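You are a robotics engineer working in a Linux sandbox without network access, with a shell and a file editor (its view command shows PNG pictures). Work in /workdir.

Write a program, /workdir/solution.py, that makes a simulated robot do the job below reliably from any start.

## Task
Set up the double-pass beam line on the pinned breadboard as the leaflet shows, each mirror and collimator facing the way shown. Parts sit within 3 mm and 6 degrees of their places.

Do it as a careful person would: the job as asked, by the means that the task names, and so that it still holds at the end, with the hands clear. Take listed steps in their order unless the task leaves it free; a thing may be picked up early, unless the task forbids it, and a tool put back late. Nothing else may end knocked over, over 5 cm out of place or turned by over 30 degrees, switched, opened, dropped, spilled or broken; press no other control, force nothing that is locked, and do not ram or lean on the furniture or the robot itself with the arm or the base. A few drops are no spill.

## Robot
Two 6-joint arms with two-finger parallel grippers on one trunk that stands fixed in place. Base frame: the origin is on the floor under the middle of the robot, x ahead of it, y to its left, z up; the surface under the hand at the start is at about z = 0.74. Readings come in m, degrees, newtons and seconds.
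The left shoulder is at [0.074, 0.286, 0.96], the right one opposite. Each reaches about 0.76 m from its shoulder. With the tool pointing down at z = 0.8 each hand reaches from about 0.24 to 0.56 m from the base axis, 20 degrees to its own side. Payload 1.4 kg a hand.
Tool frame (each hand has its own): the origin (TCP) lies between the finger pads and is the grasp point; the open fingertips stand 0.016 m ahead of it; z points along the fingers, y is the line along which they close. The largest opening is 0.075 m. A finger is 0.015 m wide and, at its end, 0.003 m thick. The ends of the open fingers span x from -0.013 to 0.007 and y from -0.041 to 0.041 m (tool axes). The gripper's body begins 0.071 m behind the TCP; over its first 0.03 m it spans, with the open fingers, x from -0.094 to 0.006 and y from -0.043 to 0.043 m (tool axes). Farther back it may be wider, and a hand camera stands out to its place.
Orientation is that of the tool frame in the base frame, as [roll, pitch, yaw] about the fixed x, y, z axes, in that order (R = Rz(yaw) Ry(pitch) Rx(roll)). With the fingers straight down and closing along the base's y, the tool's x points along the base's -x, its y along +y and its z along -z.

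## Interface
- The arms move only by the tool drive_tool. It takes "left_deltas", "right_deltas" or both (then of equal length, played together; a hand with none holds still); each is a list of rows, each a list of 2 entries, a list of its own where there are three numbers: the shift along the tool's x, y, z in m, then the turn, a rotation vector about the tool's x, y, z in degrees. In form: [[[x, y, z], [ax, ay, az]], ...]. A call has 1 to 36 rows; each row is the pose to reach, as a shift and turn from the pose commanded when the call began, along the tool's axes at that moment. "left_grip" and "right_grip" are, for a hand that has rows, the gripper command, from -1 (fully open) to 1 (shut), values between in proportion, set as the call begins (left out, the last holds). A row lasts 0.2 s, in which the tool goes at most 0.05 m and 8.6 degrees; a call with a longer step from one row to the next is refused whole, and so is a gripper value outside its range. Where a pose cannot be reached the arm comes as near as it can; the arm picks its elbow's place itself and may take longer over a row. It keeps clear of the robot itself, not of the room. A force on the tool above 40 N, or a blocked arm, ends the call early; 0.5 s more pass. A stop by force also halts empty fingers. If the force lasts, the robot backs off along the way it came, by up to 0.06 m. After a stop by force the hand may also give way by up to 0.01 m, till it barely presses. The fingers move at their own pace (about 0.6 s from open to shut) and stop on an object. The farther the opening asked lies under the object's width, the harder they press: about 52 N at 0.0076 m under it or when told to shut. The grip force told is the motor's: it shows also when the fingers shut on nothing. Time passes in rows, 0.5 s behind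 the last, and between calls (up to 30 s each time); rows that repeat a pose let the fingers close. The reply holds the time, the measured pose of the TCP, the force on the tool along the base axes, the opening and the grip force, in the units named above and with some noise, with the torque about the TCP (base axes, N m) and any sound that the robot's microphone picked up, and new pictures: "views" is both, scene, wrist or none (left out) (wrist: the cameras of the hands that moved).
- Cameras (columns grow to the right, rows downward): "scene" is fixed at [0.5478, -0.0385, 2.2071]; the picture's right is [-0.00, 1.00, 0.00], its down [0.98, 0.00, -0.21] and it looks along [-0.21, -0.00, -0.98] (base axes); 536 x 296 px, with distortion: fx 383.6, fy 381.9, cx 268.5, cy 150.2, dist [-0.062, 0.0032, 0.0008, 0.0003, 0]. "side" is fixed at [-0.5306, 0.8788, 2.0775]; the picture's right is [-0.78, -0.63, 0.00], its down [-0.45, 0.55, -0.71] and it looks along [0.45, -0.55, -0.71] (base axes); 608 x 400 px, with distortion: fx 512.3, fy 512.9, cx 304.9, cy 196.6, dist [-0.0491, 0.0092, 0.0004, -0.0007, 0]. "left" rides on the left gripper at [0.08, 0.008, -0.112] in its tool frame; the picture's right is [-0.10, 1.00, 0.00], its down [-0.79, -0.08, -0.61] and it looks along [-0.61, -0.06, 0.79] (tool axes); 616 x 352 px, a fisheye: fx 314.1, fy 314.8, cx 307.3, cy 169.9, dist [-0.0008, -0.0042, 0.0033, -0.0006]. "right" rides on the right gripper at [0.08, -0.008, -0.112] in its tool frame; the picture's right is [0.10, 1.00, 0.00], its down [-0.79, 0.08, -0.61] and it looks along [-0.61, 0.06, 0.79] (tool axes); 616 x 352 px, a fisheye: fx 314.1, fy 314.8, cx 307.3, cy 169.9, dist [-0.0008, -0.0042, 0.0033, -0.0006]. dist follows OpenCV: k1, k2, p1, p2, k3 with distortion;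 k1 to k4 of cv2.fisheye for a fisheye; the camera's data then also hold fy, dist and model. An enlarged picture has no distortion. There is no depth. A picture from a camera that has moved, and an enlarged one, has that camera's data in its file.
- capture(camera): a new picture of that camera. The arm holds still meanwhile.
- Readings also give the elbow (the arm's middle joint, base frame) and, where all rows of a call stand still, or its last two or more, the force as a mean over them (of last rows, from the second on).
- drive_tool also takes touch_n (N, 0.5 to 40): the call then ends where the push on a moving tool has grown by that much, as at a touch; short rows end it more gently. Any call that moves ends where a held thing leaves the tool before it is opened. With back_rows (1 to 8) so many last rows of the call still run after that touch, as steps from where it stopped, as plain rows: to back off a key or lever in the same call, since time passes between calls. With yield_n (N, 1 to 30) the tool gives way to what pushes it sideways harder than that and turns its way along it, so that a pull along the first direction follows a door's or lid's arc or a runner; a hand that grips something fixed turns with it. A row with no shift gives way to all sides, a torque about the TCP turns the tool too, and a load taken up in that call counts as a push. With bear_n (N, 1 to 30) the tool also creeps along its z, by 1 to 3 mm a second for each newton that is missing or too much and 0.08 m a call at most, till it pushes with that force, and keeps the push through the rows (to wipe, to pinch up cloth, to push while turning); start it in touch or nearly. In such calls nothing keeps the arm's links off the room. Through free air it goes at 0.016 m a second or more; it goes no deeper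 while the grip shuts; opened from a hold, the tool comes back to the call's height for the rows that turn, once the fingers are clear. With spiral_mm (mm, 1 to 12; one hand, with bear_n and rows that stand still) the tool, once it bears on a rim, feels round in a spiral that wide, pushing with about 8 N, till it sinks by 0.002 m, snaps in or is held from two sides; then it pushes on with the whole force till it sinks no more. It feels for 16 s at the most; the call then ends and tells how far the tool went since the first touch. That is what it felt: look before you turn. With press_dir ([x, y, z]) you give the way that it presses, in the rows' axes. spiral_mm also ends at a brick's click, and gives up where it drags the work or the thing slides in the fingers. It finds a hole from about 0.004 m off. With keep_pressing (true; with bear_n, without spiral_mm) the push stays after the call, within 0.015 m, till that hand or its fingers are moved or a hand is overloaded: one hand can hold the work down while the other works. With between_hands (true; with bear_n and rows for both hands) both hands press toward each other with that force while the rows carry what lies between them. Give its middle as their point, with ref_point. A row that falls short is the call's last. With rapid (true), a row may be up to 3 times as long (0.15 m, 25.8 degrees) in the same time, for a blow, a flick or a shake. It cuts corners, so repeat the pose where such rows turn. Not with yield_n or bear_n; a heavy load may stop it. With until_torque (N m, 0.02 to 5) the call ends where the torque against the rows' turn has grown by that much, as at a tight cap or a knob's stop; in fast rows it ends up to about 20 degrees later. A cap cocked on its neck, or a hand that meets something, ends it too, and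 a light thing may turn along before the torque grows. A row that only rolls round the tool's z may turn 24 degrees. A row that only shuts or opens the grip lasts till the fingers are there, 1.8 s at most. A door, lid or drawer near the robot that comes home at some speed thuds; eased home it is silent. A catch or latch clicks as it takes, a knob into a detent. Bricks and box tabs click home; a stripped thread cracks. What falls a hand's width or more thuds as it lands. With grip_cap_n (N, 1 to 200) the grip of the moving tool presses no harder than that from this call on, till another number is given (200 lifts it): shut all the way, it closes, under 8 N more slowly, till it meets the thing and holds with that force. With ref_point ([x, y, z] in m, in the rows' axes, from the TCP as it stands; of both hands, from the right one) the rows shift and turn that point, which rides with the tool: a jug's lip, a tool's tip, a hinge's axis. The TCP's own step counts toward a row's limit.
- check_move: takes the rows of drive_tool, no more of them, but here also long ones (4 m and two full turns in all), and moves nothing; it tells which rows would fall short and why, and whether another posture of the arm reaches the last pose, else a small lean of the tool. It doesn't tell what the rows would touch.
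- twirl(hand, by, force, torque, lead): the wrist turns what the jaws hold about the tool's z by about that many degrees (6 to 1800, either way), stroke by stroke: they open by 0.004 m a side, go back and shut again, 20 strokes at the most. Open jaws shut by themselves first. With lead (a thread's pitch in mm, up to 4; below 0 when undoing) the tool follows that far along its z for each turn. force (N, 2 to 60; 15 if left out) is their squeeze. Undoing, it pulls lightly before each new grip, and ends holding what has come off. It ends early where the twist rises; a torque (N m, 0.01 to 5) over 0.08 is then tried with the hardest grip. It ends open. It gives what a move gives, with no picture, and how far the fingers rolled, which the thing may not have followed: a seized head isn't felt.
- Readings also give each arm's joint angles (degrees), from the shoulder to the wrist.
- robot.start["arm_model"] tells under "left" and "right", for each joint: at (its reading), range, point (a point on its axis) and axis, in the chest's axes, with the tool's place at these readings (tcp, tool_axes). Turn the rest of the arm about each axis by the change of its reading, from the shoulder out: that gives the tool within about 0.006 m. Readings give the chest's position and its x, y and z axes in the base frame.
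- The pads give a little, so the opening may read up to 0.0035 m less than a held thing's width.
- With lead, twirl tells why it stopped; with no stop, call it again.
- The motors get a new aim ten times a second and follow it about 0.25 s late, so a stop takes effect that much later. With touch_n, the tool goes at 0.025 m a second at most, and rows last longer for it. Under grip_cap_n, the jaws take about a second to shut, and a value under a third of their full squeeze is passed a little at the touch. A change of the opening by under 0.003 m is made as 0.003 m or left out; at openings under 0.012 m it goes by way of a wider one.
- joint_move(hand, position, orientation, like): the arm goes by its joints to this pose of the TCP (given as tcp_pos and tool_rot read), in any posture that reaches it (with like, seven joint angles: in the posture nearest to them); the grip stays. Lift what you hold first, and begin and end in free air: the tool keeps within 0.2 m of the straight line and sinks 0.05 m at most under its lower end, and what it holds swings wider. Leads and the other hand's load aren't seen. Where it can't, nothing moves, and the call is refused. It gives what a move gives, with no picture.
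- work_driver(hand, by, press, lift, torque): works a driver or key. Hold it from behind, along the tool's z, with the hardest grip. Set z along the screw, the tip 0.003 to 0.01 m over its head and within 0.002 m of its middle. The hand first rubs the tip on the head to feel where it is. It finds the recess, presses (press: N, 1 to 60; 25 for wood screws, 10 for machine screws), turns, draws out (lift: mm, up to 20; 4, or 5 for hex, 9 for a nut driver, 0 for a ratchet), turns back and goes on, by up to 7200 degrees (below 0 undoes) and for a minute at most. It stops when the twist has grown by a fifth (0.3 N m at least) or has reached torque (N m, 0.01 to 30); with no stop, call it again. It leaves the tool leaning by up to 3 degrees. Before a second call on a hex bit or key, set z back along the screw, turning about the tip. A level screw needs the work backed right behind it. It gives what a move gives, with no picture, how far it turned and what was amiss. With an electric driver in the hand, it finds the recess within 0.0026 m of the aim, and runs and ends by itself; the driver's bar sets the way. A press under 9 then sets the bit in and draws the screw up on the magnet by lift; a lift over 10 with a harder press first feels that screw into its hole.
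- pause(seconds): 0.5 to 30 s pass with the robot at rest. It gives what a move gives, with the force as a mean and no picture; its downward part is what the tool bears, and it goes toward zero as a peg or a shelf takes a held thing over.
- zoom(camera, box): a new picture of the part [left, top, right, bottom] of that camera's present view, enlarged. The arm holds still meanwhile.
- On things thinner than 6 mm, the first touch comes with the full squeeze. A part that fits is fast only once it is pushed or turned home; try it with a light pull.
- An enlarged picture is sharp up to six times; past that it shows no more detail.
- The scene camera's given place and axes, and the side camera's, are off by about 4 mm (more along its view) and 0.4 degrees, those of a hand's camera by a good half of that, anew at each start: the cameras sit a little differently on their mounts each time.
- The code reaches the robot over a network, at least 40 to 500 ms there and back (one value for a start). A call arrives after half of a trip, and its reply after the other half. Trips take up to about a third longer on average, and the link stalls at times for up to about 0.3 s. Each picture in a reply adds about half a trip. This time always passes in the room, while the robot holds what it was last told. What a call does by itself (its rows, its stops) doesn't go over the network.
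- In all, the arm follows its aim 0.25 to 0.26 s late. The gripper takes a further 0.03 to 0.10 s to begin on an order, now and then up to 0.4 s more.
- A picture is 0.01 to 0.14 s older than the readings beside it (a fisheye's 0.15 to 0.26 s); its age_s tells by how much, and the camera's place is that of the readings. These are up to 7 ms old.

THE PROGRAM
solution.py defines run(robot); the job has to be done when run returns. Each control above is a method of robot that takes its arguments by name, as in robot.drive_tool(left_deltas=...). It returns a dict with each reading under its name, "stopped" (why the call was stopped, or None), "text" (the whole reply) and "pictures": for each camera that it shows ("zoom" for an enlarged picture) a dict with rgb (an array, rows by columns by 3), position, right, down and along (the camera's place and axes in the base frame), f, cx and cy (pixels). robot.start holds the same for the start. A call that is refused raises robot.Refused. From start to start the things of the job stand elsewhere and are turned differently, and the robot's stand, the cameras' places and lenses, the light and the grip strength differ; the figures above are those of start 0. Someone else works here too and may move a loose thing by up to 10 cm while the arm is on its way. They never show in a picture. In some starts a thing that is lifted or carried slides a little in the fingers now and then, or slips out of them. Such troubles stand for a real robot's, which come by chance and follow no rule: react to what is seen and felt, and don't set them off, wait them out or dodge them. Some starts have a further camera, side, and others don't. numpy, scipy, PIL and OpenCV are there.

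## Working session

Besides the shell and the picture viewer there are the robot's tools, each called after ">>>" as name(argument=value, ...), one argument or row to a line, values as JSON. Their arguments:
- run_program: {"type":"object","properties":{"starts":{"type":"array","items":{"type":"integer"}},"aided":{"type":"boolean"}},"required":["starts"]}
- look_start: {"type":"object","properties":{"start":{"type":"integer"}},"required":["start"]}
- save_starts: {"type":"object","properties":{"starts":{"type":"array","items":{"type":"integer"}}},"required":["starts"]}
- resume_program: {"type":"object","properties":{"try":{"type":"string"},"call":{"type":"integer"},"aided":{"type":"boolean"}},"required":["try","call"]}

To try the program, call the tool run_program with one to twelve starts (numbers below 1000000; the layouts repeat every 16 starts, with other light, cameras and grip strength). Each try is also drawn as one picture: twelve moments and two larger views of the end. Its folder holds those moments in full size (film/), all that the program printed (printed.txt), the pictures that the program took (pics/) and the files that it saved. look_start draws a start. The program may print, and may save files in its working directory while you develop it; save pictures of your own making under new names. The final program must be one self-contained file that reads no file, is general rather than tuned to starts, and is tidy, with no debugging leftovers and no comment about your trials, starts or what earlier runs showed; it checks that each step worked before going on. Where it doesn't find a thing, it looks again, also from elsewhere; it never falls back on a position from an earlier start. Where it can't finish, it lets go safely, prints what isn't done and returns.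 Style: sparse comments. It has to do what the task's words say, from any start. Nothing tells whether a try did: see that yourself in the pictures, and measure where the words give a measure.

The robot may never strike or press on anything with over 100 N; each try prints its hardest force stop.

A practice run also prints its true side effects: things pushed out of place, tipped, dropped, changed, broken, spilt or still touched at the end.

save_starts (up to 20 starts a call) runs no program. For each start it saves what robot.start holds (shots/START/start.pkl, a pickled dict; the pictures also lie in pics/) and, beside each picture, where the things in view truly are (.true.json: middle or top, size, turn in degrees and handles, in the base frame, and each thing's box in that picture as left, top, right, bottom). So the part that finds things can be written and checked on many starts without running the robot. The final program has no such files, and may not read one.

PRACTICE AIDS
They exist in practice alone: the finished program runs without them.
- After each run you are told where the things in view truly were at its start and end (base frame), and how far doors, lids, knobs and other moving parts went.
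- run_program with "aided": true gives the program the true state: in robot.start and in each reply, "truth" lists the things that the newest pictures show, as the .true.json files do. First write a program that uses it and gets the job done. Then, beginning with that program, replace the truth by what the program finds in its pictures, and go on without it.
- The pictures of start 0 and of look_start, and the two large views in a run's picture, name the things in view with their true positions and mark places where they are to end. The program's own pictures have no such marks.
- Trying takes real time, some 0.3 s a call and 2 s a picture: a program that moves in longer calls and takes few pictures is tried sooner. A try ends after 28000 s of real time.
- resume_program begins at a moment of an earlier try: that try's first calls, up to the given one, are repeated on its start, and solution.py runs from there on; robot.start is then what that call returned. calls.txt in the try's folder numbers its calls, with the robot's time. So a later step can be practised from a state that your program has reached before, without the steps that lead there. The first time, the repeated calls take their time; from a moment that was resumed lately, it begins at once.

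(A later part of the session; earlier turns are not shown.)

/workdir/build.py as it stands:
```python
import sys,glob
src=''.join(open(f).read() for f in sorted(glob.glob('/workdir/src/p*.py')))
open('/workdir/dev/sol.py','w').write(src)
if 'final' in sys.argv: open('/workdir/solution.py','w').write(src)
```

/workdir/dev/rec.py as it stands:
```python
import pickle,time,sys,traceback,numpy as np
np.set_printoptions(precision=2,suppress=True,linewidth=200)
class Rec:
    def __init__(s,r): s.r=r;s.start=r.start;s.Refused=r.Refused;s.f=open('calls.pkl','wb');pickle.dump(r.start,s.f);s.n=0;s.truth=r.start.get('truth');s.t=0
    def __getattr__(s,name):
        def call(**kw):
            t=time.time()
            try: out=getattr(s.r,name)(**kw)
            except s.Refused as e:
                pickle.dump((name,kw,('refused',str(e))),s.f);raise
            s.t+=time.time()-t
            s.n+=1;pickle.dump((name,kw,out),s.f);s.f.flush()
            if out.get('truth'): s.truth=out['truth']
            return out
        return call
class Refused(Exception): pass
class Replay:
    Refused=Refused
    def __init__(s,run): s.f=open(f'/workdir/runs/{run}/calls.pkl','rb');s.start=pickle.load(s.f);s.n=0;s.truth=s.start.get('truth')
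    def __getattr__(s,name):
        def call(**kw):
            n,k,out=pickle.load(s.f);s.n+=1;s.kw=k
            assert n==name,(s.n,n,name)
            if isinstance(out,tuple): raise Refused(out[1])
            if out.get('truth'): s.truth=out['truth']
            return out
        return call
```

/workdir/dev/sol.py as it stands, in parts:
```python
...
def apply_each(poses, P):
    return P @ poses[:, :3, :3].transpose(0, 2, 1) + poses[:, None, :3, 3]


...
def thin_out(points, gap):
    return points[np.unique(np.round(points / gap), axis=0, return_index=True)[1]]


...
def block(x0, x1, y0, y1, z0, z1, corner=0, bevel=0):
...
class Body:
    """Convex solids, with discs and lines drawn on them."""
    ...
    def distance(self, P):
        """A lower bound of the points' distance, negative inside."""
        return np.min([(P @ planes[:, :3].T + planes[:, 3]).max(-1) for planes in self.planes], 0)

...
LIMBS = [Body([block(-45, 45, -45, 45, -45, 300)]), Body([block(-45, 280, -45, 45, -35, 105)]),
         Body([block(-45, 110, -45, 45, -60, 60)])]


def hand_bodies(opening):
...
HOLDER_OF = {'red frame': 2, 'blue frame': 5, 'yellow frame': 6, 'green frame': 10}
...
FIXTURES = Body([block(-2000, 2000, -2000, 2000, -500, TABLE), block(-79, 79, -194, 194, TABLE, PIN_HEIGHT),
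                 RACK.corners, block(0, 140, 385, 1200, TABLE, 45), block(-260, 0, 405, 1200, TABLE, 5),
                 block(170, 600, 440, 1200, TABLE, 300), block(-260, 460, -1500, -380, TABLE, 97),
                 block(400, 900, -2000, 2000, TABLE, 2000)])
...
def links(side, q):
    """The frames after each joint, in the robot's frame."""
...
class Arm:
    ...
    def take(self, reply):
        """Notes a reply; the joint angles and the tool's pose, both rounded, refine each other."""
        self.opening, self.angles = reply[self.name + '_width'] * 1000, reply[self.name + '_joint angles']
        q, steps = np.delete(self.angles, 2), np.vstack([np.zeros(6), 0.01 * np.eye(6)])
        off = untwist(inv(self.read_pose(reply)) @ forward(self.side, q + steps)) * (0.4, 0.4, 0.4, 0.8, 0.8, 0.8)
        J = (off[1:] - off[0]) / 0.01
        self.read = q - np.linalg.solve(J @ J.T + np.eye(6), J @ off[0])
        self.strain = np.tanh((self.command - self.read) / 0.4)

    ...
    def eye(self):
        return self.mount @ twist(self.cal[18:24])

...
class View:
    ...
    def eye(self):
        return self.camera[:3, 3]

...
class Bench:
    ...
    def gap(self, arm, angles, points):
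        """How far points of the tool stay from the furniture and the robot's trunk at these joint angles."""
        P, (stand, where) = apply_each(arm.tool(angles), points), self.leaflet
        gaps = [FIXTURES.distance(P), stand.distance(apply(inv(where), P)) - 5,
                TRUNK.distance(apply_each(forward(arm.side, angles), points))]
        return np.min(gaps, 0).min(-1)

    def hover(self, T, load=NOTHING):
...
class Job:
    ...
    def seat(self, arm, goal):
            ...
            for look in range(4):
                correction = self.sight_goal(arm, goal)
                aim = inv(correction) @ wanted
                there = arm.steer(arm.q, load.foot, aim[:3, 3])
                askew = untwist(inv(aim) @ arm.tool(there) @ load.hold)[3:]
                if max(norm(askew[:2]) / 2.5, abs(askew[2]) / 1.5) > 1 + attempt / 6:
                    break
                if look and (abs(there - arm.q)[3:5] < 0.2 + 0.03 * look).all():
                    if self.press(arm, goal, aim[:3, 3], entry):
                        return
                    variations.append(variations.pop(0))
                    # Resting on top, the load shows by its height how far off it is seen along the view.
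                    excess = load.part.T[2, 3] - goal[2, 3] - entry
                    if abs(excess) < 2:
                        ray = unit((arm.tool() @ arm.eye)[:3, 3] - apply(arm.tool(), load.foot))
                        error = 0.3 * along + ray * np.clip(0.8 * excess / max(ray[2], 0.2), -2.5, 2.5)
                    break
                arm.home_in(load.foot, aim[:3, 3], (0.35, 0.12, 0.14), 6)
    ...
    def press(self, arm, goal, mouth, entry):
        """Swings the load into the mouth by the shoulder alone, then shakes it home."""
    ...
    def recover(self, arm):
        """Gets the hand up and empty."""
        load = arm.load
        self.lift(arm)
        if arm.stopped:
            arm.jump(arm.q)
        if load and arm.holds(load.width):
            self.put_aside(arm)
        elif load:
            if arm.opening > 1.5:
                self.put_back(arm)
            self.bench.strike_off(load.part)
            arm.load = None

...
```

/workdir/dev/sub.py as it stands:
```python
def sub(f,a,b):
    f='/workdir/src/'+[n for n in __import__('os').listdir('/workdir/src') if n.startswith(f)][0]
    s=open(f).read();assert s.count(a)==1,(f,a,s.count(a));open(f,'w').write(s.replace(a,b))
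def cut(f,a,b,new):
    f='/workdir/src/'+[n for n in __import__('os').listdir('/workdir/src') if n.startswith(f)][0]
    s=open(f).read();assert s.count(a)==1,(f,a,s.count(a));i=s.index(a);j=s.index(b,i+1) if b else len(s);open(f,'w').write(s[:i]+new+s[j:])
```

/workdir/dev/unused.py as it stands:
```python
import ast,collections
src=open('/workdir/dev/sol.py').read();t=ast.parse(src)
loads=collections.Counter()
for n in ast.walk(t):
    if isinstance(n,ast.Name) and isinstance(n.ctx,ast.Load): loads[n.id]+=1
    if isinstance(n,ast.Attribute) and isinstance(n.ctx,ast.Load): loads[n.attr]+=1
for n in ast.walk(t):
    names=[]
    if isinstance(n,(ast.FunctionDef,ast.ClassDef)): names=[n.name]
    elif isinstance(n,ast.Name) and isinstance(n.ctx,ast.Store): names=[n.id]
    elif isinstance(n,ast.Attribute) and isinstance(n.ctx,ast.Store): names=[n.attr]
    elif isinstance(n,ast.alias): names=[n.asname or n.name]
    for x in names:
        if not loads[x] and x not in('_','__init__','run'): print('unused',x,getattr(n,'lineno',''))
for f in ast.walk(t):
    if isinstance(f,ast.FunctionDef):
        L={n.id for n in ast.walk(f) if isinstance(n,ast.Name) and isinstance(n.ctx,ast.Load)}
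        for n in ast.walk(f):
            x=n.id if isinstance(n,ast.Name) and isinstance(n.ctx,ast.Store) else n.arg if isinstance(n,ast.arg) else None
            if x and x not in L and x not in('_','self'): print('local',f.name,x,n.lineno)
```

```bash
cd /workdir/dev && cat > e90.py <<'E'
from sub import *
sub('p2','''         Body([block(-45, 110, -45, 45, -60, 60)])]
''','''         Body([block(-45, 110, -45, 45, -60, 60)])]
WRIST_POINTS = thin_out(LIMBS[2].skin, 30)
''')
sub('p5','''        """How far points of the tool stay from the furniture and the robot's trunk at these joint angles."""
''','''        """How far the wrist and points of the tool stay from the furniture and the trunk at these joint angles."""
''')
sub('p5','''        return np.min(gaps, 0).min(-1)
''','''        wrist = apply_each(arm.stand @ links(arm.side, angles)[3], WRIST_POINTS)
        return np.minimum(np.min(gaps, 0).min(-1), FIXTURES.distance(wrist).min(-1) - 10)
''')
sub('p3','''        q, steps = np.delete(self.angles, 2)''','''        self.clamps = self.opening > 1.5 and reply[self.name + '_grasp_force'] > 5
        q, steps = np.delete(self.angles, 2)''')
sub('p7','''            if arm.opening > 1.5:
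''','''            if arm.clamps:
''')
sub('p7','''                    if self.press(arm, goal, aim[:3, 3], entry):
''','''                    # A frame that is pressed without the board in sight may push its holder off the pins.
                    blind = load.part.name in HOLDER_OF and np.allclose(correction, np.eye(4))
                    if not blind and self.press(arm, goal, aim[:3, 3], entry):
''')
E
python3 e90.py && python3 ../build.py && awk 'length>120' sol.py; python3 unused.py; python3 - <<'E'
import sys;sys.path.insert(0,'/workdir/dev')
from rec import *
from sol import *
print(WRIST_POINTS.shape, abs(WRIST_POINTS).max(0))
f=open('/workdir/runs/029_start101/calls.pkl','rb');pickle.load(f);n=0;F=[]
while True:
    try: name,kw,out=pickle.load(f)
    except EOFError: break
    if isinstance(out,dict) and 'right_grasp_force' in out:
        for s in('right','left'):
            if out[s+'_grasp_force']>1: F.append((round(out[s+'_width']*1000),out[s+'_grasp_force']))
F=np.array(F);print(len(F));
for w in np.unique(F[:,0]): print(w,F[F[:,0]==w,1].min(),F[F[:,0]==w,1].max(),(F[:,0]==w).sum())
E
cat t6.py
```

```text
(130, 3) [110.  45.  60.]
918
0.0 36.0 41.5 633
5.0 52.4 53.6 46
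7.0 52.6 53.7 20
8.0 52.4 53.4 12
13.0 52.3 53.8 80
15.0 52.6 53.4 5
23.0 52.4 53.4 33
25.0 52.3 53.7 48
27.0 52.4 53.8 26
29.0 52.6 53.3 10
45.0 52.5 53.4 5
from fake import *
import sys
LEAF={**pickle.load(open('/workdir/dev/leaf0.pkl','rb')),**pickle.load(open('/workdir/dev/leaf1.pkl','rb')),0:shift(185,-20,TABLE),10:shift(185,-20,TABLE)}
def world(s):
    class R: start=pickle.load(open(f'../shots/{s}/start.pkl','rb'))
    b=truth.board(truth.layout(s));arms=[Arm(R,n,shift(*-b)) for n in('right','left')];w=Bench(arms)
    for p in trueparts(s): w.add(p,0)
    w.leaflet=(leaflet_stand(215),LEAF[s]);return w,b
def desc(c):
    T=c.goal@c.grasp;S=turned(c.part.T,c.skew)@c.grasp
    return f"{c.part.name[:8]}>{c.station} {c.arm.name[0]} c{c.cost:.1f} tilt{np.degrees(np.arccos(-S[2,2])):.0f}/{np.degrees(np.arccos(-T[2,2])):.0f} w{c.width:.0f} room{c.arm.solve(S)[1]:.0f}/{c.arm.solve(T)[1]:.0f}"+(f' skew{c.skew}' if c.skew else '')
if __name__=='__main__':
  for s in map(int,sys.argv[1:]):
    w,b=world(s);t=time.time();n=0;out=[]
    while c:=w.next_carry():
        n+=1
        if c.cost>4 or c.station is None: out.append(desc(c))
        assert c.station is None or not w.taken(c.part,c.station)
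        c.part.T=c.goal;c.part.station=c.station;c.part.carries+=1
    print(s,b[:2].round(),n,'carries',round(time.time()-t),'s','; '.join(out),'LEFT',[(p.name,(p.T[:2,3]+b[:2]).round().tolist(),round(heading(p.T))) for p in w.parts if p.station is None],flush=True)
```

```bash
cd /workdir/dev && export OMP_NUM_THREADS=1 OPENBLAS_NUM_THREADS=1 && sed 's/^from fake import \*/from fake import *\nimport sol;sol.WRIST_POINTS=np.array([[-300.,0,0]])/' t6.py > t6b.py && (python3 t6.py $(seq 0 15) > /tmp/new.txt & python3 t6b.py $(seq 0 15) > /tmp/old.txt; wait); diff <(sed 's/carries [0-9]* s//' /tmp/old.txt) <(sed 's/carries [0-9]* s//' /tmp/new.txt); cut -c1-40 /tmp/new.txt; grep -c 'LEFT \[\]' /tmp/new.txt
```

```text
0 [458. -60.] 20 carries 36 s iris>None 
1 [508.  40.] 19 carries 24 s input co>N
2 [558. -10.] 20 carries 13 s input co>N
3 [ 458. -110.] 17 carries 13 s  LEFT []
4 [508. -60.] 17 carries 15 s  LEFT []
5 [558. -60.] 22 carries 27 s holder>Non
6 [608. -60.] 20 carries 12 s isolator>N
7 [ 458. -110.] 17 carries 19 s  LEFT []
8 [558.  40.] 21 carries 26 s output c>N
9 [558. -60.] 21 carries 15 s input co>N
10 [408.  40.] 19 carries 42 s isolator>
11 [508.  90.] 19 carries 13 s end mirr>
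12 [458. -60.] 17 carries 19 s  LEFT []
13 [ 508. -110.] 18 carries 27 s end mir
14 [ 458. -110.] 18 carries 27 s end mir
15 [508. -10.] 18 carries 12 s input co>
16
```

>>> run_program(
  starts=[101,109,111,107],
  aided=true,
)

```text
start 101: the program ran to its end; ended at 4448 s after 1924 calls; force stops 0; side effects: dp green on the floor; picture: runs/030_start101/film.png
truly, at the start (base frame, m): input collimator middle [0.643, 0.183, 0.763], turned 134.0 degrees; isolator middle [0.377, -0.109, 0.762], turned 100.0 degrees; splitter block middle [0.327, 0.025, 0.762], turned -112.0 degrees; modulator middle [0.327, -0.26, 0.766], turned 127.0 degrees; iris mount middle [0.585, 0.245, 0.767], turned 93.0 degrees; end mirror middle [0.471, 0.204, 0.763], turned 105.0 degrees; folding mirror middle [0.434, -0.333, 0.763], turned -36.0 degrees; shutter block middle [0.396, 0.21, 0.763], turned -27.0 degrees; output collimator middle [0.406, -0.172, 0.763], turned 120.0 degrees; slotted holder middle [0.558, 0.183, 0.757], turned 89.0 degrees; slotted holder middle [0.751, 0.181, 0.757], turned 60.0 degrees; slotted holder middle [0.39, 0.298, 0.757], turned 88.0 degrees; slotted holder middle [0.412, -0.021, 0.757], turned -137.0 degrees; half-wave plate middle [0.589, -0.374, 0.77], turned -90.0 degrees; framed lens middle [0.589, -0.326, 0.77], turned -90.0 degrees; quarter-wave plate middle [0.517, -0.326, 0.77], turned -90.0 degrees
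truly, at the end (base frame, m): input collimator middle [0.601, 0.112, 0.775], turned -90.0 degrees; isolator middle [0.601, 0.066, 0.774], turned -91.0 degrees; splitter block middle [0.601, -0.018, 0.774], turned 90.0 degrees; modulator middle [0.601, -0.06, 0.778], turned 90.0 degrees; iris mount middle [0.601, -0.186, 0.779], turned -90.0 degrees; end mirror middle [0.601, -0.23, 0.775], turned -91.0 degrees; folding mirror middle [0.515, -0.014, 0.775], turned -90.0 degrees; shutter block middle [0.515, -0.144, 0.775], turned -90.0 degrees; output collimator middle [0.515, -0.232, 0.775], turned 90.0 degrees; slotted holder middle [0.601, 0.024, 0.769], turned 90.0 degrees; slotted holder middle [0.601, -0.102, 0.769], turned 90.0 degrees; slotted holder middle [0.515, -0.081, 0.769], turned 90.0 degrees; slotted holder middle [0.601, -0.144, 0.769], turned 90.0 degrees; half-wave plate middle [0.601, 0.024, 0.784], turned -90.0 degrees; framed lens middle [0.601, -0.107, 0.784], turned 51.0 degrees; quarter-wave plate middle [0.601, -0.144, 0.784], turned -90.0 degrees
dropped
the holder has shifted too much in the fingers
dropped
dropped
the red frame has shifted too much in the fingers
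the red frame was not gripped squarely
the red frame was not gripped squarely
dropped
dropped
dropped
the green frame is not where it was seen
the green frame is not where it was seen
the holder was not gripped squarely
the holder was not gripped squarely
the holder was not gripped squarely
the holder is not where it was seen
the green frame is not where it was seen
not done: the blue frame at x 43, y -42 mm on the breadboard
not done: the green frame at x -43, y -21 mm on the breadboard

start 109: the program ran to its end; ended at 2266 s after 1137 calls; force stops 0; side effects: none; picture: runs/030_start109/film.png
truly, at the start (base frame, m): input collimator middle [0.613, 0.007, 0.763], turned -38.0 degrees; isolator middle [0.641, -0.249, 0.762], turned 158.0 degrees; splitter block middle [0.297, 0.023, 0.762], turned 169.0 degrees; modulator middle [0.34, -0.125, 0.766], turned 64.0 degrees; iris mount middle [0.633, -0.105, 0.767], turned 50.0 degrees; end mirror middle [0.457, 0.188, 0.763], turned -69.0 degrees; folding mirror middle [0.336, -0.423, 0.763], turned 92.0 degrees; shutter block middle [0.349, -0.19, 0.763], turned -131.0 degrees; output collimator middle [0.332, -0.267, 0.763], turned 60.0 degrees; slotted holder middle [0.302, 0.133, 0.757], turned 6.0 degrees; slotted holder middle [0.364, 0.235, 0.757], turned 42.0 degrees; slotted holder middle [0.617, 0.129, 0.757], turned -141.0 degrees; slotted holder middle [0.373, -0.021, 0.757], turned -78.0 degrees; half-wave plate middle [0.539, -0.424, 0.77], turned -90.0 degrees; framed lens middle [0.539, -0.376, 0.77], turned -90.0 degrees; quarter-wave plate middle [0.467, -0.376, 0.77], turned -90.0 degrees
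truly, at the end (base frame, m): input collimator middle [0.551, 0.062, 0.775], turned -90.0 degrees; isolator middle [0.551, 0.016, 0.774], turned 90.0 degrees; splitter block middle [0.551, -0.068, 0.774], turned 90.0 degrees; modulator middle [0.551, -0.11, 0.778], turned 90.0 degrees; iris mount middle [0.551, -0.236, 0.779], turned 90.0 degrees; end mirror middle [0.551, -0.28, 0.775], turned -90.0 degrees; folding mirror middle [0.465, -0.064, 0.775], turned -91.0 degrees; shutter block middle [0.465, -0.194, 0.775], turned -90.0 degrees; output collimator middle [0.465, -0.282, 0.775], turned 90.0 degrees; slotted holder middle [0.551, -0.152, 0.769], turned -90.0 degrees; slotted holder middle [0.551, -0.026, 0.769], turned 90.0 degrees; slotted holder middle [0.465, -0.131, 0.769], turned -90.0 degrees; slotted holder middle [0.551, -0.194, 0.769], turned -90.0 degrees; half-wave plate middle [0.551, -0.026, 0.784], turned 89.0 degrees; framed lens middle [0.551, -0.152, 0.784], turned -90.0 degrees; quarter-wave plate middle [0.551, -0.194, 0.784], turned -90.0 degrees
dropped
dropped
the modulator is not where it was seen
dropped
the red frame is not where it was seen
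dropped
dropped
dropped

start 111: the program ran to its end; ended at 2190 s after 1093 calls; force stops 0; side effects: none; picture: runs/030_start111/film.png
truly, at the start (base frame, m): input collimator middle [0.714, 0.213, 0.763], turned -58.0 degrees; isolator middle [0.358, 0.085, 0.762], turned 72.0 degrees; splitter block middle [0.325, -0.156, 0.762], turned -7.0 degrees; modulator middle [0.621, -0.172, 0.766], turned 31.0 degrees; iris mount middle [0.377, 0.153, 0.767], turned 34.0 degrees; end mirror middle [0.302, 0.218, 0.763], turned -11.0 degrees; folding mirror middle [0.323, -0.274, 0.763], turned -146.0 degrees; shutter block middle [0.299, -0.017, 0.763], turned -113.0 degrees; output collimator middle [0.318, -0.083, 0.763], turned 170.0 degrees; slotted holder middle [0.304, 0.331, 0.757], turned -117.0 degrees; slotted holder middle [0.527, 0.258, 0.757], turned -64.0 degrees; slotted holder middle [0.467, 0.338, 0.757], turned 104.0 degrees; slotted holder middle [0.295, 0.142, 0.757], turned 170.0 degrees; half-wave plate middle [0.539, -0.324, 0.77], turned -90.0 degrees; framed lens middle [0.539, -0.276, 0.77], turned -90.0 degrees; quarter-wave plate middle [0.467, -0.276, 0.77], turned -90.0 degrees
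truly, at the end (base frame, m): input collimator middle [0.551, 0.162, 0.775], turned -90.0 degrees; isolator middle [0.551, 0.116, 0.774], turned 89.0 degrees; splitter block middle [0.551, 0.032, 0.774], turned 90.0 degrees; modulator middle [0.551, -0.01, 0.778], turned 90.0 degrees; iris mount middle [0.551, -0.136, 0.779], turned -90.0 degrees; end mirror middle [0.551, -0.18, 0.775], turned -90.0 degrees; folding mirror middle [0.465, 0.036, 0.775], turned -90.0 degrees; shutter block middle [0.465, -0.094, 0.775], turned -90.0 degrees; output collimator middle [0.465, -0.182, 0.775], turned 90.0 degrees; slotted holder middle [0.465, -0.031, 0.769], turned 90.0 degrees; slotted holder middle [0.551, -0.052, 0.769], turned -90.0 degrees; slotted holder middle [0.551, 0.074, 0.769], turned 90.0 degrees; slotted holder middle [0.551, -0.094, 0.769], turned 90.0 degrees; half-wave plate middle [0.551, 0.074, 0.784], turned 90.0 degrees; framed lens middle [0.551, -0.052, 0.784], turned 90.0 degrees; quarter-wave plate middle [0.551, -0.094, 0.784], turned -90.0 degrees
dropped
dropped
dropped
dropped
the blue frame is not where it was seen
dropped
dropped

start 107: the program ran to its end; ended at 3176 s after 1675 calls; force stops 0; side effects: none; picture: runs/030_start107/film.png
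truly, at the start (base frame, m): input collimator middle [0.502, 0.361, 0.763], turned -19.0 degrees; isolator middle [0.626, 0.193, 0.762], turned 40.0 degrees; splitter block middle [0.358, 0.287, 0.762], turned 154.0 degrees; modulator middle [0.336, -0.102, 0.766], turned 59.0 degrees; iris mount middle [0.308, 0.179, 0.767], turned 3.0 degrees; end mirror middle [0.414, 0.384, 0.763], turned 22.0 degrees; folding mirror middle [0.308, -0.027, 0.763], turned -59.0 degrees; shutter block middle [0.336, 0.364, 0.763], turned -124.0 degrees; output collimator middle [0.367, 0.081, 0.763], turned 75.0 degrees; slotted holder middle [0.338, 0.445, 0.757], turned 164.0 degrees; slotted holder middle [0.382, 0.147, 0.757], turned -62.0 degrees; slotted holder middle [0.536, 0.421, 0.757], turned -89.0 degrees; slotted holder middle [0.368, 0.212, 0.757], turned 94.0 degrees; half-wave plate middle [0.539, -0.224, 0.77], turned -90.0 degrees; framed lens middle [0.539, -0.176, 0.77], turned -90.0 degrees; quarter-wave plate middle [0.467, -0.176, 0.77], turned -90.0 degrees
truly, at the end (base frame, m): input collimator middle [0.551, 0.262, 0.775], turned -90.0 degrees; isolator middle [0.551, 0.216, 0.774], turned 90.0 degrees; splitter block middle [0.551, 0.132, 0.774], turned 90.0 degrees; modulator middle [0.551, 0.09, 0.778], turned 90.0 degrees; iris mount middle [0.551, -0.036, 0.779], turned -90.0 degrees; end mirror middle [0.551, -0.08, 0.775], turned -90.0 degrees; folding mirror middle [0.465, 0.136, 0.775], turned -90.0 degrees; shutter block middle [0.465, 0.006, 0.775], turned -90.0 degrees; output collimator middle [0.465, -0.082, 0.775], turned 90.0 degrees; slotted holder middle [0.465, 0.069, 0.769], turned 90.0 degrees; slotted holder middle [0.551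, 0.048, 0.769], turned -90.0 degrees; slotted holder middle [0.551, 0.006, 0.769], turned -90.0 degrees; slotted holder middle [0.551, 0.174, 0.769], turned 90.0 degrees; half-wave plate middle [0.297, -0.224, 0.743], turned 12.0 degrees; framed lens middle [0.551, 0.048, 0.784], turned 90.0 degrees; quarter-wave plate middle [0.331, -0.188, 0.743], turned 168.0 degrees
dropped
dropped
dropped
the red frame did not go home
dropped
dropped
dropped
the yellow frame is not where it was seen
the fingers did not get round the yellow frame
the fingers did not get round the yellow frame
the fingers did not get round the yellow frame
the fingers did not get round the yellow frame
the fingers did not get round the yellow frame
the fingers did not get round the yellow frame
the fingers did not get round the yellow frame
the fingers did not get round the yellow frame
the fingers did not get round the yellow frame
the fingers did not get round the yellow frame
the red frame is not where it was seen
the fingers did not get round the red frame
the fingers did not get round the red frame
the fingers did not get round the red frame
the fingers did not get round the red frame
the fingers did not get round the red frame
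the fingers did not get round the red frame
the fingers did not get round the red frame
the fingers did not get round the red frame
the fingers did not get round the red frame
the fingers did not get round the red frame
not done: the red frame at x 43, y 84 mm on the breadboard
not done: the yellow frame at x 43, y -84 mm on the breadboard
```

```bash
cd /workdir && grep -n '!!\|CARRY\|DROPPED' runs/030_start107/log.txt | tail -75 | cut -c1-150
```

```text
191:== CARRY ('isolator>1 l c0.8 tilt30/30 w28 room24/100', 'rest', 0, 0, [118.0, 103.0])
217:== CARRY ('splitter>3 l c1.0 tilt15/15 w24 room65/31', 'rest', 0, 0, [-149.0, 196.0])
244:== CARRY ('holder>6 l c1.0 tilt35/35 w14 room89/59', 'rest', 0, 0, [33.0, 330.0])
271:== CARRY ('end mirr>None l c2.8 tilt10/10 w28 room87/29', 'rest', 0, 0, [-93.0, 292.0])
283:== CARRY ('end mirr>8 r c1.3 tilt35/35 w28 room48/25', 'rest', 0, 0, [-186.0, 138.0])
310:== CARRY ('shutter>11 l c0.4 tilt10/10 w14 room61/31', 'rest', 0, 0, [-171.0, 273.0])
336:== CARRY ('holder>10 l c0.4 tilt10/10 w14 room76/48', 'rest', 0, 0, [-169.0, 354.0])
363:== CARRY ('output c>12 r c0.5 tilt10/10 w14 room40/60', 'rest', 0, 0, [-140.0, -10.0])
390:== CARRY ('folding >9 l c0.6 tilt5/5 w28 room62/53', 'rest', 0, 0, [-199.0, -117.0])
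417:== CARRY ('red fram>None r c1.4 tilt25/25 w6 room96/29', 'rest', 0, 0, [31.0, -313.0])
427:[659 1068s]  DROPPED red frame from 28 at [  31. -314.]
428:[659 1068s] !! perform: dropped
435:== CARRY ('red fram>None r c2.2 tilt7/55 w6 room16/45', 'rest', 2, 0, [36.0, -313.0])
563:[855 1464s] !! perform: the red frame did not go home
568:== CARRY ('blue fra>14 r c1.2 tilt40/40 w6 room89/34', 'rest', 0, 0, [31.0, -265.0])
578:[873 1500s]  DROPPED blue frame from 54 at [  31. -266.]
579:[873 1500s] !! perform: dropped
591:== CARRY ('green fr>16 r c0.5 tilt25/25 w6 room87/29', 'rest', 0, 0, [-40.0, -313.0])
601:[966 1655s]  DROPPED green frame from 40 at [ -41. -314.]
602:[966 1655s] !! perform: dropped
609:== CARRY ('blue fra>None r c7.7 tilt30/30 w48 room62/24', 'rest', 3, 3, [-24.0, -280.0])
621:== CARRY ('blue fra>None l c2.8 tilt35/55 w6 room40/62', 'rest', 3, 0, [-185.0, -100.0])
646:== CARRY ('blue fra>14 l c0.5 tilt25/25 w6 room89/37', 'rest', 0, 0, [-43.0, -21.0])
674:== CARRY ('green fr>None r c8.9 tilt5/5 w26 room78/31', 'rest', 1, 1, [-153.0, -301.0])
686:== CARRY ('green fr>None r c3.7 tilt35/55 w26 room54/28', 'rest', 1, 0, [-155.0, -205.0])
724:== CARRY ('green fr>16 l c0.7 tilt30/30 w6 room33/85', 'rest', 0, 0, [43.0, -84.0])
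751:== CARRY ('yellow f>15 r c0.8 tilt30/30 w6 room83/24', 'rest', 0, 0, [-41.0, -265.0])
761:[1216 2107s]  DROPPED yellow frame from 46 at [ -41. -266.]
762:[1216 2107s] !! perform: dropped
764:[1268 2135s] !! verify: the yellow frame is not where it was seen
787:== CARRY ('yellow f>None r c9.1 tilt5/5 w48 room33/32', 'rest', 1, 1, [-179.0, -278.0])
794:[1335 2314s] !! perform: the fingers did not get round the yellow frame
796:== CARRY ('yellow f>None r c12.2 tilt10/10 w48 room62/62', 'rest', 1, 1, [-177.0, -277.0])
801:[1343 2331s] !! perform: the fingers did not get round the yellow frame
803:== CARRY ('yellow f>None r c15.5 tilt25/25 w48 room49/50', 'rest', 1, 1, [-178.0, -278.0])
808:[1350 2345s] !! perform: the fingers did not get round the yellow frame
810:== CARRY ('yellow f>None l c19.0 tilt25/25 w48 room40/36', 'rest', 1, 1, [-178.0, -277.0])
817:[1371 2393s] !! perform: the fingers did not get round the yellow frame
819:== CARRY ('yellow f>None r c22.4 tilt5/5 w48 room33/32', 'rest', 1, 1, [-178.0, -279.0])
826:[1385 2427s] !! perform: the fingers did not get round the yellow frame
828:== CARRY ('yellow f>None r c25.4 tilt10/10 w48 room62/62', 'rest', 1, 1, [-176.0, -276.0])
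833:[1393 2445s] !! perform: the fingers did not get round the yellow frame
835:== CARRY ('yellow f>None r c28.5 tilt25/25 w26 room26/58', 'rest', 1, 1, [-178.0, -278.0])
840:[1400 2460s] !! perform: the fingers did not get round the yellow frame
842:== CARRY ('yellow f>None r c33.2 tilt25/25 w48 room48/50', 'rest', 1, 1, [-178.0, -278.0])
847:[1407 2476s] !! perform: the fingers did not get round the yellow frame
849:== CARRY ('yellow f>None r c36.6 tilt5/5 w48 room33/32', 'rest', 1, 1, [-177.0, -276.0])
856:[1419 2503s] !! perform: the fingers did not get round the yellow frame
858:== CARRY ('yellow f>None r c39.7 tilt10/10 w48 room62/62', 'rest', 1, 1, [-176.0, -277.0])
863:[1427 2522s] !! perform: the fingers did not get round the yellow frame
865:== CARRY ('red fram>13 l c0.5 tilt25/25 w6 room30/86', 'rest', 0, 0, [-185.0, -295.0])
867:[1433 2539s] !! perform: the red frame is not where it was seen
873:== CARRY ('red fram>None r c9.1 tilt5/5 w26 room53/82', 'rest', 1, 1, [-212.0, -316.0])
878:[1499 2591s] !! perform: the fingers did not get round the red frame
880:== CARRY ('red fram>None r c12.4 tilt10/10 w26 room72/45', 'rest', 1, 1, [-211.0, -314.0])
885:[1506 2602s] !! perform: the fingers did not get round the red frame
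887:== CARRY ('red fram>None r c16.4 tilt5/5 w26 room54/82', 'rest', 1, 1, [-210.0, -314.0])
892:[1513 2615s] !! perform: the fingers did not get round the red frame
894:== CARRY ('red fram>None r c19.6 tilt10/10 w26 room72/45', 'rest', 1, 1, [-210.0, -314.0])
899:[1520 2628s] !! perform: the fingers did not get round the red frame
901:== CARRY ('red fram>None r c23.6 tilt5/5 w26 room54/82', 'rest', 1, 1, [-210.0, -314.0])
906:[1527 2641s] !! perform: the fingers did not get round the red frame
908:== CARRY ('red fram>None r c26.9 tilt10/10 w26 room72/45', 'rest', 1, 1, [-211.0, -314.0])
915:[1538 2661s] !! perform: the fingers did not get round the red frame
917:== CARRY ('red fram>None r c30.9 tilt2/5 w26 room61/82', 'rest', 1, 1, [-212.0, -315.0])
922:[1545 2674s] !! perform: the fingers did not get round the red frame
958:== CARRY ('red fram>None r c34.1 tilt10/10 w26 room73/45', 'rest', 1, 1, [-213.0, -314.0])
963:[1581 2757s] !! perform: the fingers did not get round the red frame
965:== CARRY ('red fram>None r c38.1 tilt5/5 w26 room53/82', 'rest', 1, 1, [-212.0, -315.0])
970:[1588 2770s] !! perform: the fingers did not get round the red frame
972:== CARRY ('red fram>None r c41.4 tilt10/10 w26 room72/45', 'rest', 1, 1, [-210.0, -314.0])
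977:[1595 2783s] !! perform: the fingers did not get round the red frame
979:== CARRY None
1015:== CARRY None
1051:== CARRY None
```

```bash
cd /workdir && grep -n '!!\|CARRY\|DROPPED' runs/030_start101/log.txt | tail -60 | cut -c1-150
```

```text
176:[370 639s] !! perform: dropped
179:== CARRY ('splitter>None r c2.7 tilt5/5 w24 room70/44', 'rest', 0, 0, [-219.0, 90.0])
191:== CARRY ('splitter>3 r c1.6 tilt35/35 w24 room30/27', 'rest', 0, 0, [-200.0, 80.0])
217:== CARRY ('input co>None l c2.2 tilt30/30 w30 room25/86', 'rest', 0, 0, [84.0, 241.0])
229:== CARRY ('input co>0 l c0.7 tilt25/25 w14 room35/32', 'rest', 0, 0, [-46.0, 335.0])
256:== CARRY ('isolator>None l c7.8 tilt36/35 w43 room56/30', 'rest', 4, 4, [-166.0, -105.0])
268:== CARRY ('isolator>None r c2.7 tilt24/46 w28 room61/52', 'rest', 4, 0, [-185.0, 20.0])
271:== CARRY ('isolator>None r c2.8 tilt28/46 w28 room63/37', 'rest', 1, 0, [-190.0, 22.0])
283:== CARRY ('isolator>1 l c0.7 tilt30/30 w28 room63/36', 'rest', 0, 0, [-185.0, 20.0])
312:== CARRY ('iris>None l c1.8 tilt15/15 w7 room41/85', 'rest', 0, 0, [27.0, 304.0])
324:== CARRY ('iris>7 r c0.5 tilt20/20 w7 room85/41', 'rest', 0, 0, [-185.0, 80.0])
351:== CARRY ('end mirr>None l c3.3 tilt10/10 w28 room76/28', 'rest', 0, 0, [-85.0, 263.0])
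363:== CARRY ('end mirr>8 r c2.0 tilt20/20 w10 room49/31', 'rest', 0, 0, [-184.0, 141.0])
390:== CARRY ('output c>12 r c0.5 tilt10/10 w14 room83/75', 'rest', 0, 0, [-151.0, -112.0])
393:== CARRY ('output c>12 r c0.5 tilt10/10 w30 room86/57', 'rest', 0, 0, [-141.0, -129.0])
396:== CARRY ('output c>12 r c0.5 tilt10/10 w14 room87/75', 'rest', 0, 0, [-135.0, -135.0])
423:== CARRY ('shutter>11 r c0.9 tilt30/30 w14 room19/87', 'rest', 0, 0, [-160.0, 271.0])
454:== CARRY ('holder>10 l c1.1 tilt35/35 w14 room26/33', 'rest', 0, 0, [-168.0, 357.0])
481:== CARRY ('folding >9 r c1.5 tilt29/30 w28 room57/18', 'rest', 0, 0, [-125.0, -272.0])
529:== CARRY ('red fram>13 r c1.4 tilt40/40 w6 room99/25', 'rest', 0, 0, [31.0, -313.0])
539:[807 1636s]  DROPPED red frame from 40 at [  30. -314.]
540:[807 1636s] !! perform: dropped
546:== CARRY ('red fram>13 r c4.0 tilt40/40 w6 room99/25', 'rest', 0, 0, [29.0, -318.0])
555:[868 1713s] !! perform: the red frame has shifted too much in the fingers
573:== CARRY ('red fram>13 l c4.6 tilt55/55 w6 room16/63', 'rest', 0, 0, [43.0, -42.0])
582:[897 1793s] !! perform: the red frame was not gripped squarely
584:== CARRY ('red fram>13 r c5.8 tilt55/55 w6 room72/56', 'rest', 0, 0, [42.0, -41.0])
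593:[909 1819s] !! perform: the red frame was not gripped squarely
595:== CARRY ('red fram>None r c3.8 tilt25/25 w6 room37/85 skew15', 'rest', 0, 0, [42.0, -43.0])
620:== CARRY ('red fram>13 l c2.9 tilt35/35 w6 room27/32', 'rest', 0, 0, [-43.0, -21.0])
651:== CARRY ('blue fra>14 r c0.5 tilt25/25 w6 room85/31', 'rest', 0, 0, [31.0, -265.0])
661:[983 1962s]  DROPPED blue frame from 48 at [  30. -266.]
662:[983 1962s] !! perform: dropped
665:== CARRY ('blue fra>14 r c0.5 tilt25/25 w6 room105/31', 'rest', 0, 0, [-9.0, -265.0])
709:== CARRY ('yellow f>15 r c0.4 tilt20/20 w6 room100/26', 'rest', 0, 0, [-41.0, -265.0])
719:[1049 2061s]  DROPPED yellow frame from 31 at [ -41. -267.]
720:[1049 2061s] !! perform: dropped
727:== CARRY ('yellow f>None r c7.1 tilt29/35 w6 room84/31', 'rest', 3, 0, [-47.0, -267.0])
739:== CARRY ('yellow f>15 r c0.5 tilt20/20 w6 room55/26', 'rest', 0, 0, [-185.0, -205.0])
844:== CARRY ('green fr>16 r c0.4 tilt10/10 w6 room72/38', 'rest', 0, 0, [-41.0, -313.0])
854:[1230 2424s]  DROPPED green frame from 50 at [ -42. -315.]
855:[1230 2424s] !! perform: dropped
870:[1306 2555s] !! verify: the green frame is not where it was seen
885:== CARRY None
931:[1413 2784s] !! verify: the green frame is not where it was seen
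966:== CARRY ('holder>None r c2.0 tilt20/20 w14 room19/54 skew-30', 'rest', 0, 0, [45.0, -51.0])
975:[1508 3110s] !! perform: the holder was not gripped squarely
977:== CARRY ('holder>None r c2.3 tilt35/35 w14 room75/30 skew-30', 'rest', 0, 0, [45.0, -50.0])
986:[1519 3134s] !! perform: the holder was not gripped squarely
988:== CARRY ('holder>None l c6.1 tilt60/60 w14 room17/28 skew-15', 'rest', 0, 0, [44.0, -49.0])
997:[1535 3166s] !! perform: the holder was not gripped squarely
999:== CARRY ('holder>None r c2.4 tilt40/40 w34 room27/48 skew-30', 'rest', 0, 0, [45.0, -48.0])
1011:== CARRY ('holder>5 r c0.8 tilt20/20 w14 room77/20', 'rest', 0, 0, [-185.0, -40.0])
1014:== CARRY ('holder>5 r c0.8 tilt20/20 w14 room46/20', 'rest', 0, 0, [-184.0, -39.0])
1016:[1563 3220s] !! perform: the holder is not where it was seen
1031:[1638 3337s] !! verify: the green frame is not where it was seen
1063:== CARRY ('holder>5 r c1.1 tilt35/35 w14 room23/80', 'rest', 0, 0, [-187.0, -40.0])
1090:== CARRY None
1169:== CARRY None
1202:== CARRY None
```

```bash
cd /workdir && sed -n '787,802p;873,886p' runs/030_start107/log.txt | cut -c1-170; echo ------; sed -n '435,480p' runs/030_start107/log.txt | cut -c1-150
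```

```text
== CARRY ('yellow f>None r c9.1 tilt5/5 w48 room33/32', 'rest', 1, 1, [-179.0, -278.0])
[1320 2284s]  sight yellow frame 0.78 [ 0.32 -0.47 -0.77 -0.57  0.11 -0.02] z -8.7
[1322 2288s]  reach mm [ 0.55  0.81 -1.12] give -0.016
[1323 2289s]  sight yellow frame 0.85 [-0.32  0.3   3.02  0.42 -0.1  -0.13] z -9.0
[1324 2290s]  home_in True 1 nudges [-0.16 -0.42  0.12]
[1325 2292s]  reach mm [-2.86 -0.02  3.52] give -0.016
[1335 2314s]  home_in False 10 nudges [ 0.59 -0.97 -0.46]
[1335 2314s] !! perform: the fingers did not get round the yellow frame
[1336 2319s] 
== CARRY ('yellow f>None r c12.2 tilt10/10 w48 room62/62', 'rest', 1, 1, [-177.0, -277.0])
[1340 2328s]  sight yellow frame 0.89 [-0.    0.29 -1.82  0.05 -0.01  0.03] z -9.0
[1342 2330s]  reach mm [ 6.2   3.51 -9.25] give -0.016
[1343 2331s]  sight yellow frame 0.84 [ 0.   -0.32  0.48  0.24 -0.    0.13] z -9.0
[1343 2331s]  home_in False 0 nudges [-2.09  2.47  0.29]
[1343 2331s] !! perform: the fingers did not get round the yellow frame
[1344 2336s] 
== CARRY ('red fram>None r c9.1 tilt5/5 w26 room53/82', 'rest', 1, 1, [-212.0, -316.0])
[1496 2587s]  sight red frame 0.95 [ 0.17  0.46 -1.37  0.04  0.02 -0.05] z -8.9
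[1498 2590s]  reach mm [ 7.89  4.21 -6.22] give -0.016
[1499 2591s]  sight red frame 0.95 [-0.17  0.13 -0.58 -0.06 -0.02  0.02] z -9.0
[1499 2591s]  home_in False 0 nudges [-1.58  2.47  0.45]
[1499 2591s] !! perform: the fingers did not get round the red frame
[1500 2595s] 
== CARRY ('red fram>None r c12.4 tilt10/10 w26 room72/45', 'rest', 1, 1, [-211.0, -314.0])
[1503 2599s]  sight red frame 0.88 [ 0.02 -0.37  0.42  0.21 -0.03  0.01] z -9.0
[1505 2602s]  reach mm [  6.09   2.55 -10.51] give -0.016
[1506 2602s]  sight red frame 0.83 [-0.    0.21 -1.03  0.01  0.   -0.  ] z -9.0
[1506 2602s]  home_in False 0 nudges [-1.85  2.23  0.02]
[1506 2602s] !! perform: the fingers did not get round the red frame
[1507 2607s] 
------
== CARRY ('red fram>None r c2.2 tilt7/55 w6 room16/45', 'rest', 2, 0, [36.0, -313.0])
[725 1147s]  sight red frame 0.82 [-0.97 -2.88  0.15  0.23  0.32  0.65] z 5.2
[727 1150s]  reach mm [-0.24 -0.57 -0.32] give -0.021
[728 1152s]  sight red frame 0.80 [-0.08  0.45  0.08  0.77  0.19 -0.39] z 5.6
[728 1152s]  home_in True 0 nudges [-0.06 -0.17 -0.22]
[729 1153s]  reach mm [-0.15  0.05  2.02] give -0.021
[730 1155s]  home_in True 1 nudges [-0.12 -0.09 -0.14]
[731 1156s]  grip 0 -> 5.0
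[734 1166s]  load 0.60 [-0.2, -0.4, 0.2, -0.1, -0.0, 0.1]  
[736 1172s]  reach mm [-3.21 -1.86 -4.63] give -0.018
[737 1173s]  load 0.64 [-0.0, -0.4, 0.0, -0.3, -0.0, 0.3]  
[737 1174s]  board ('0.37 n1358', [-0.53, 0.19, 0.04, 0.03, 0.05, 0.11], [0.18, 0.05, 0.06, 0.04, 0.05, 0.06])
[737 1174s]  off goal [-1.32  2.41 27.33  0.17 -0.21 -0.8 ] corr [ 0.44 -1.12  0.  ]
[742 1187s]  home_in True 5 nudges [-0.06 -0.14  0.12]
[743 1189s]  load 0.69 [0.2, -0.4, -0.2, -0.2, -0.0, 0.2]  
[743 1189s]  board ('0.31 n1331', [0.81, 0.13, -0.29, 0.1, -0.03, 0.02], [0.17, 0.05, 0.06, 0.03, 0.05, 0.06])
[743 1189s]  off goal [ 2.32  0.78 30.91 -0.73 -0.76 -0.04] corr [-0.  0. -0.]
[745 1195s]  home_in True 2 nudges [ 0.06 -0.14  0.07]
[746 1196s]  load 0.69 [0.9, -0.5, -1.0, -0.3, -0.1, 0.2]  
[746 1196s]  board ('0.26 n1308', [0.0, -0.13, -0.12, -0.01, -0.0, -0.02], [0.26, 0.07, 0.08, 0.05, 0.06, 0.08])
[746 1196s]  off goal [ 1.34  0.85 31.99 -1.2  -0.56 -0.33] corr [ 0.  0. -0.]
[749 1205s]  home_in True 3 nudges [ 0.27 -0.12 -0.02]
[750 1207s]  load 0.65 [0.7, -0.5, -0.8, -0.3, -0.1, 0.3]  
[750 1207s]  board ('0.38 n1285', [-0.02, 0.27, 0.19, 0.15, -0.05, -0.03], [0.16, 0.04, 0.05, 0.03, 0.04, 0.05])
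[750 1207s]  off goal [ 1.78 -1.   34.19 -1.65 -0.89 -0.57] corr [-0.  0.  0.]
[753 1216s]  reach mm [0.84 2.97 2.61] give -0.016
[754 1218s]  load 0.67 [-0.3, -0.4, 0.4, -0.3, 0.0, 0.2]  
[754 1218s]  board ('0.36 n1292', [-0.1, 0.46, -0.02, 0.07, 0.01, 0.04], [0.19, 0.05, 0.06, 0.04, 0.05, 0.06])
[754 1218s]  off goal [ 4.61 -3.05 34.83 -0.84 -1.39  0.2 ] corr [0. 0. 0.]
[755 1221s]  home_in True 1 nudges [ 0.07  0.06 -0.11]
[756 1222s]  load 0.67 [-0.4, -0.4, 0.5, -0.1, 0.0, 0.1]  
[756 1222s]  board ('0.36 n1353', [-0.38, 0.18, -0.06, 0.04, 0.03, 0.09], [0.15, 0.04, 0.05, 0.04, 0.05, 0.05])
[756 1222s]  off goal [ 1.56 -1.15 32.94 -0.32 -0.43  0.1 ] corr [ 0.  0. -0.]
[759 1232s]  reach mm [-0.18  2.03  1.26] give -0.010
[760 1233s]  load 0.65 [-0.4, -0.4, 0.6, -0.1, 0.0, 0.1]  
[760 1233s]  board ('0.35 n1336', [-0.15, 0.46, -0.03, 0.1, 0.04, 0.03], [0.15, 0.04, 0.05, 0.04, 0.05, 0.05])
[760 1233s]  off goal [ 3.59  0.72 33.28 -0.7  -0.89  0.07] corr [ 0.  0. -0.]
[765 1248s]  home_in True 5 nudges [ 0.25 -0.17  0.2 ]
[766 1250s]  load 0.67 [-0.4, -0.4, 0.5, -0.2, 0.0, 0.2]  
[766 1250s]  board ('0.37 n1344', [-0.32, 0.23, -0.12, 0.06, 0.04, 0.09], [0.15, 0.04, 0.05, 0.04, 0.05, 0.05])
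[766 1250s]  off goal [ 2.2   1.06 33.55 -0.78 -0.65 -0.14] corr [-0.  0. -0.]
[772 1267s]  home_in True 6 nudges [ 0.28 -0.03 -0.08]
[773 1268s]  load 0.67 [-0.3, -0.4, 0.5, -0.2, 0.0, 0.1]  
[773 1268s]  board ('0.45 n1340', [-0.21, 0.11, 0.05, 0.03, 0.1, 0.2], [0.14, 0.04, 0.05, 0.04, 0.05, 0.04])
[773 1268s]  off goal [ 0.98 -0.58 34.68 -1.01 -0.59 -0.37] corr [ 0.63 -0.94  0.05]
[775 1274s]  home_in True 2 nudges [ 0.38 -0.06  0.1 ]
```

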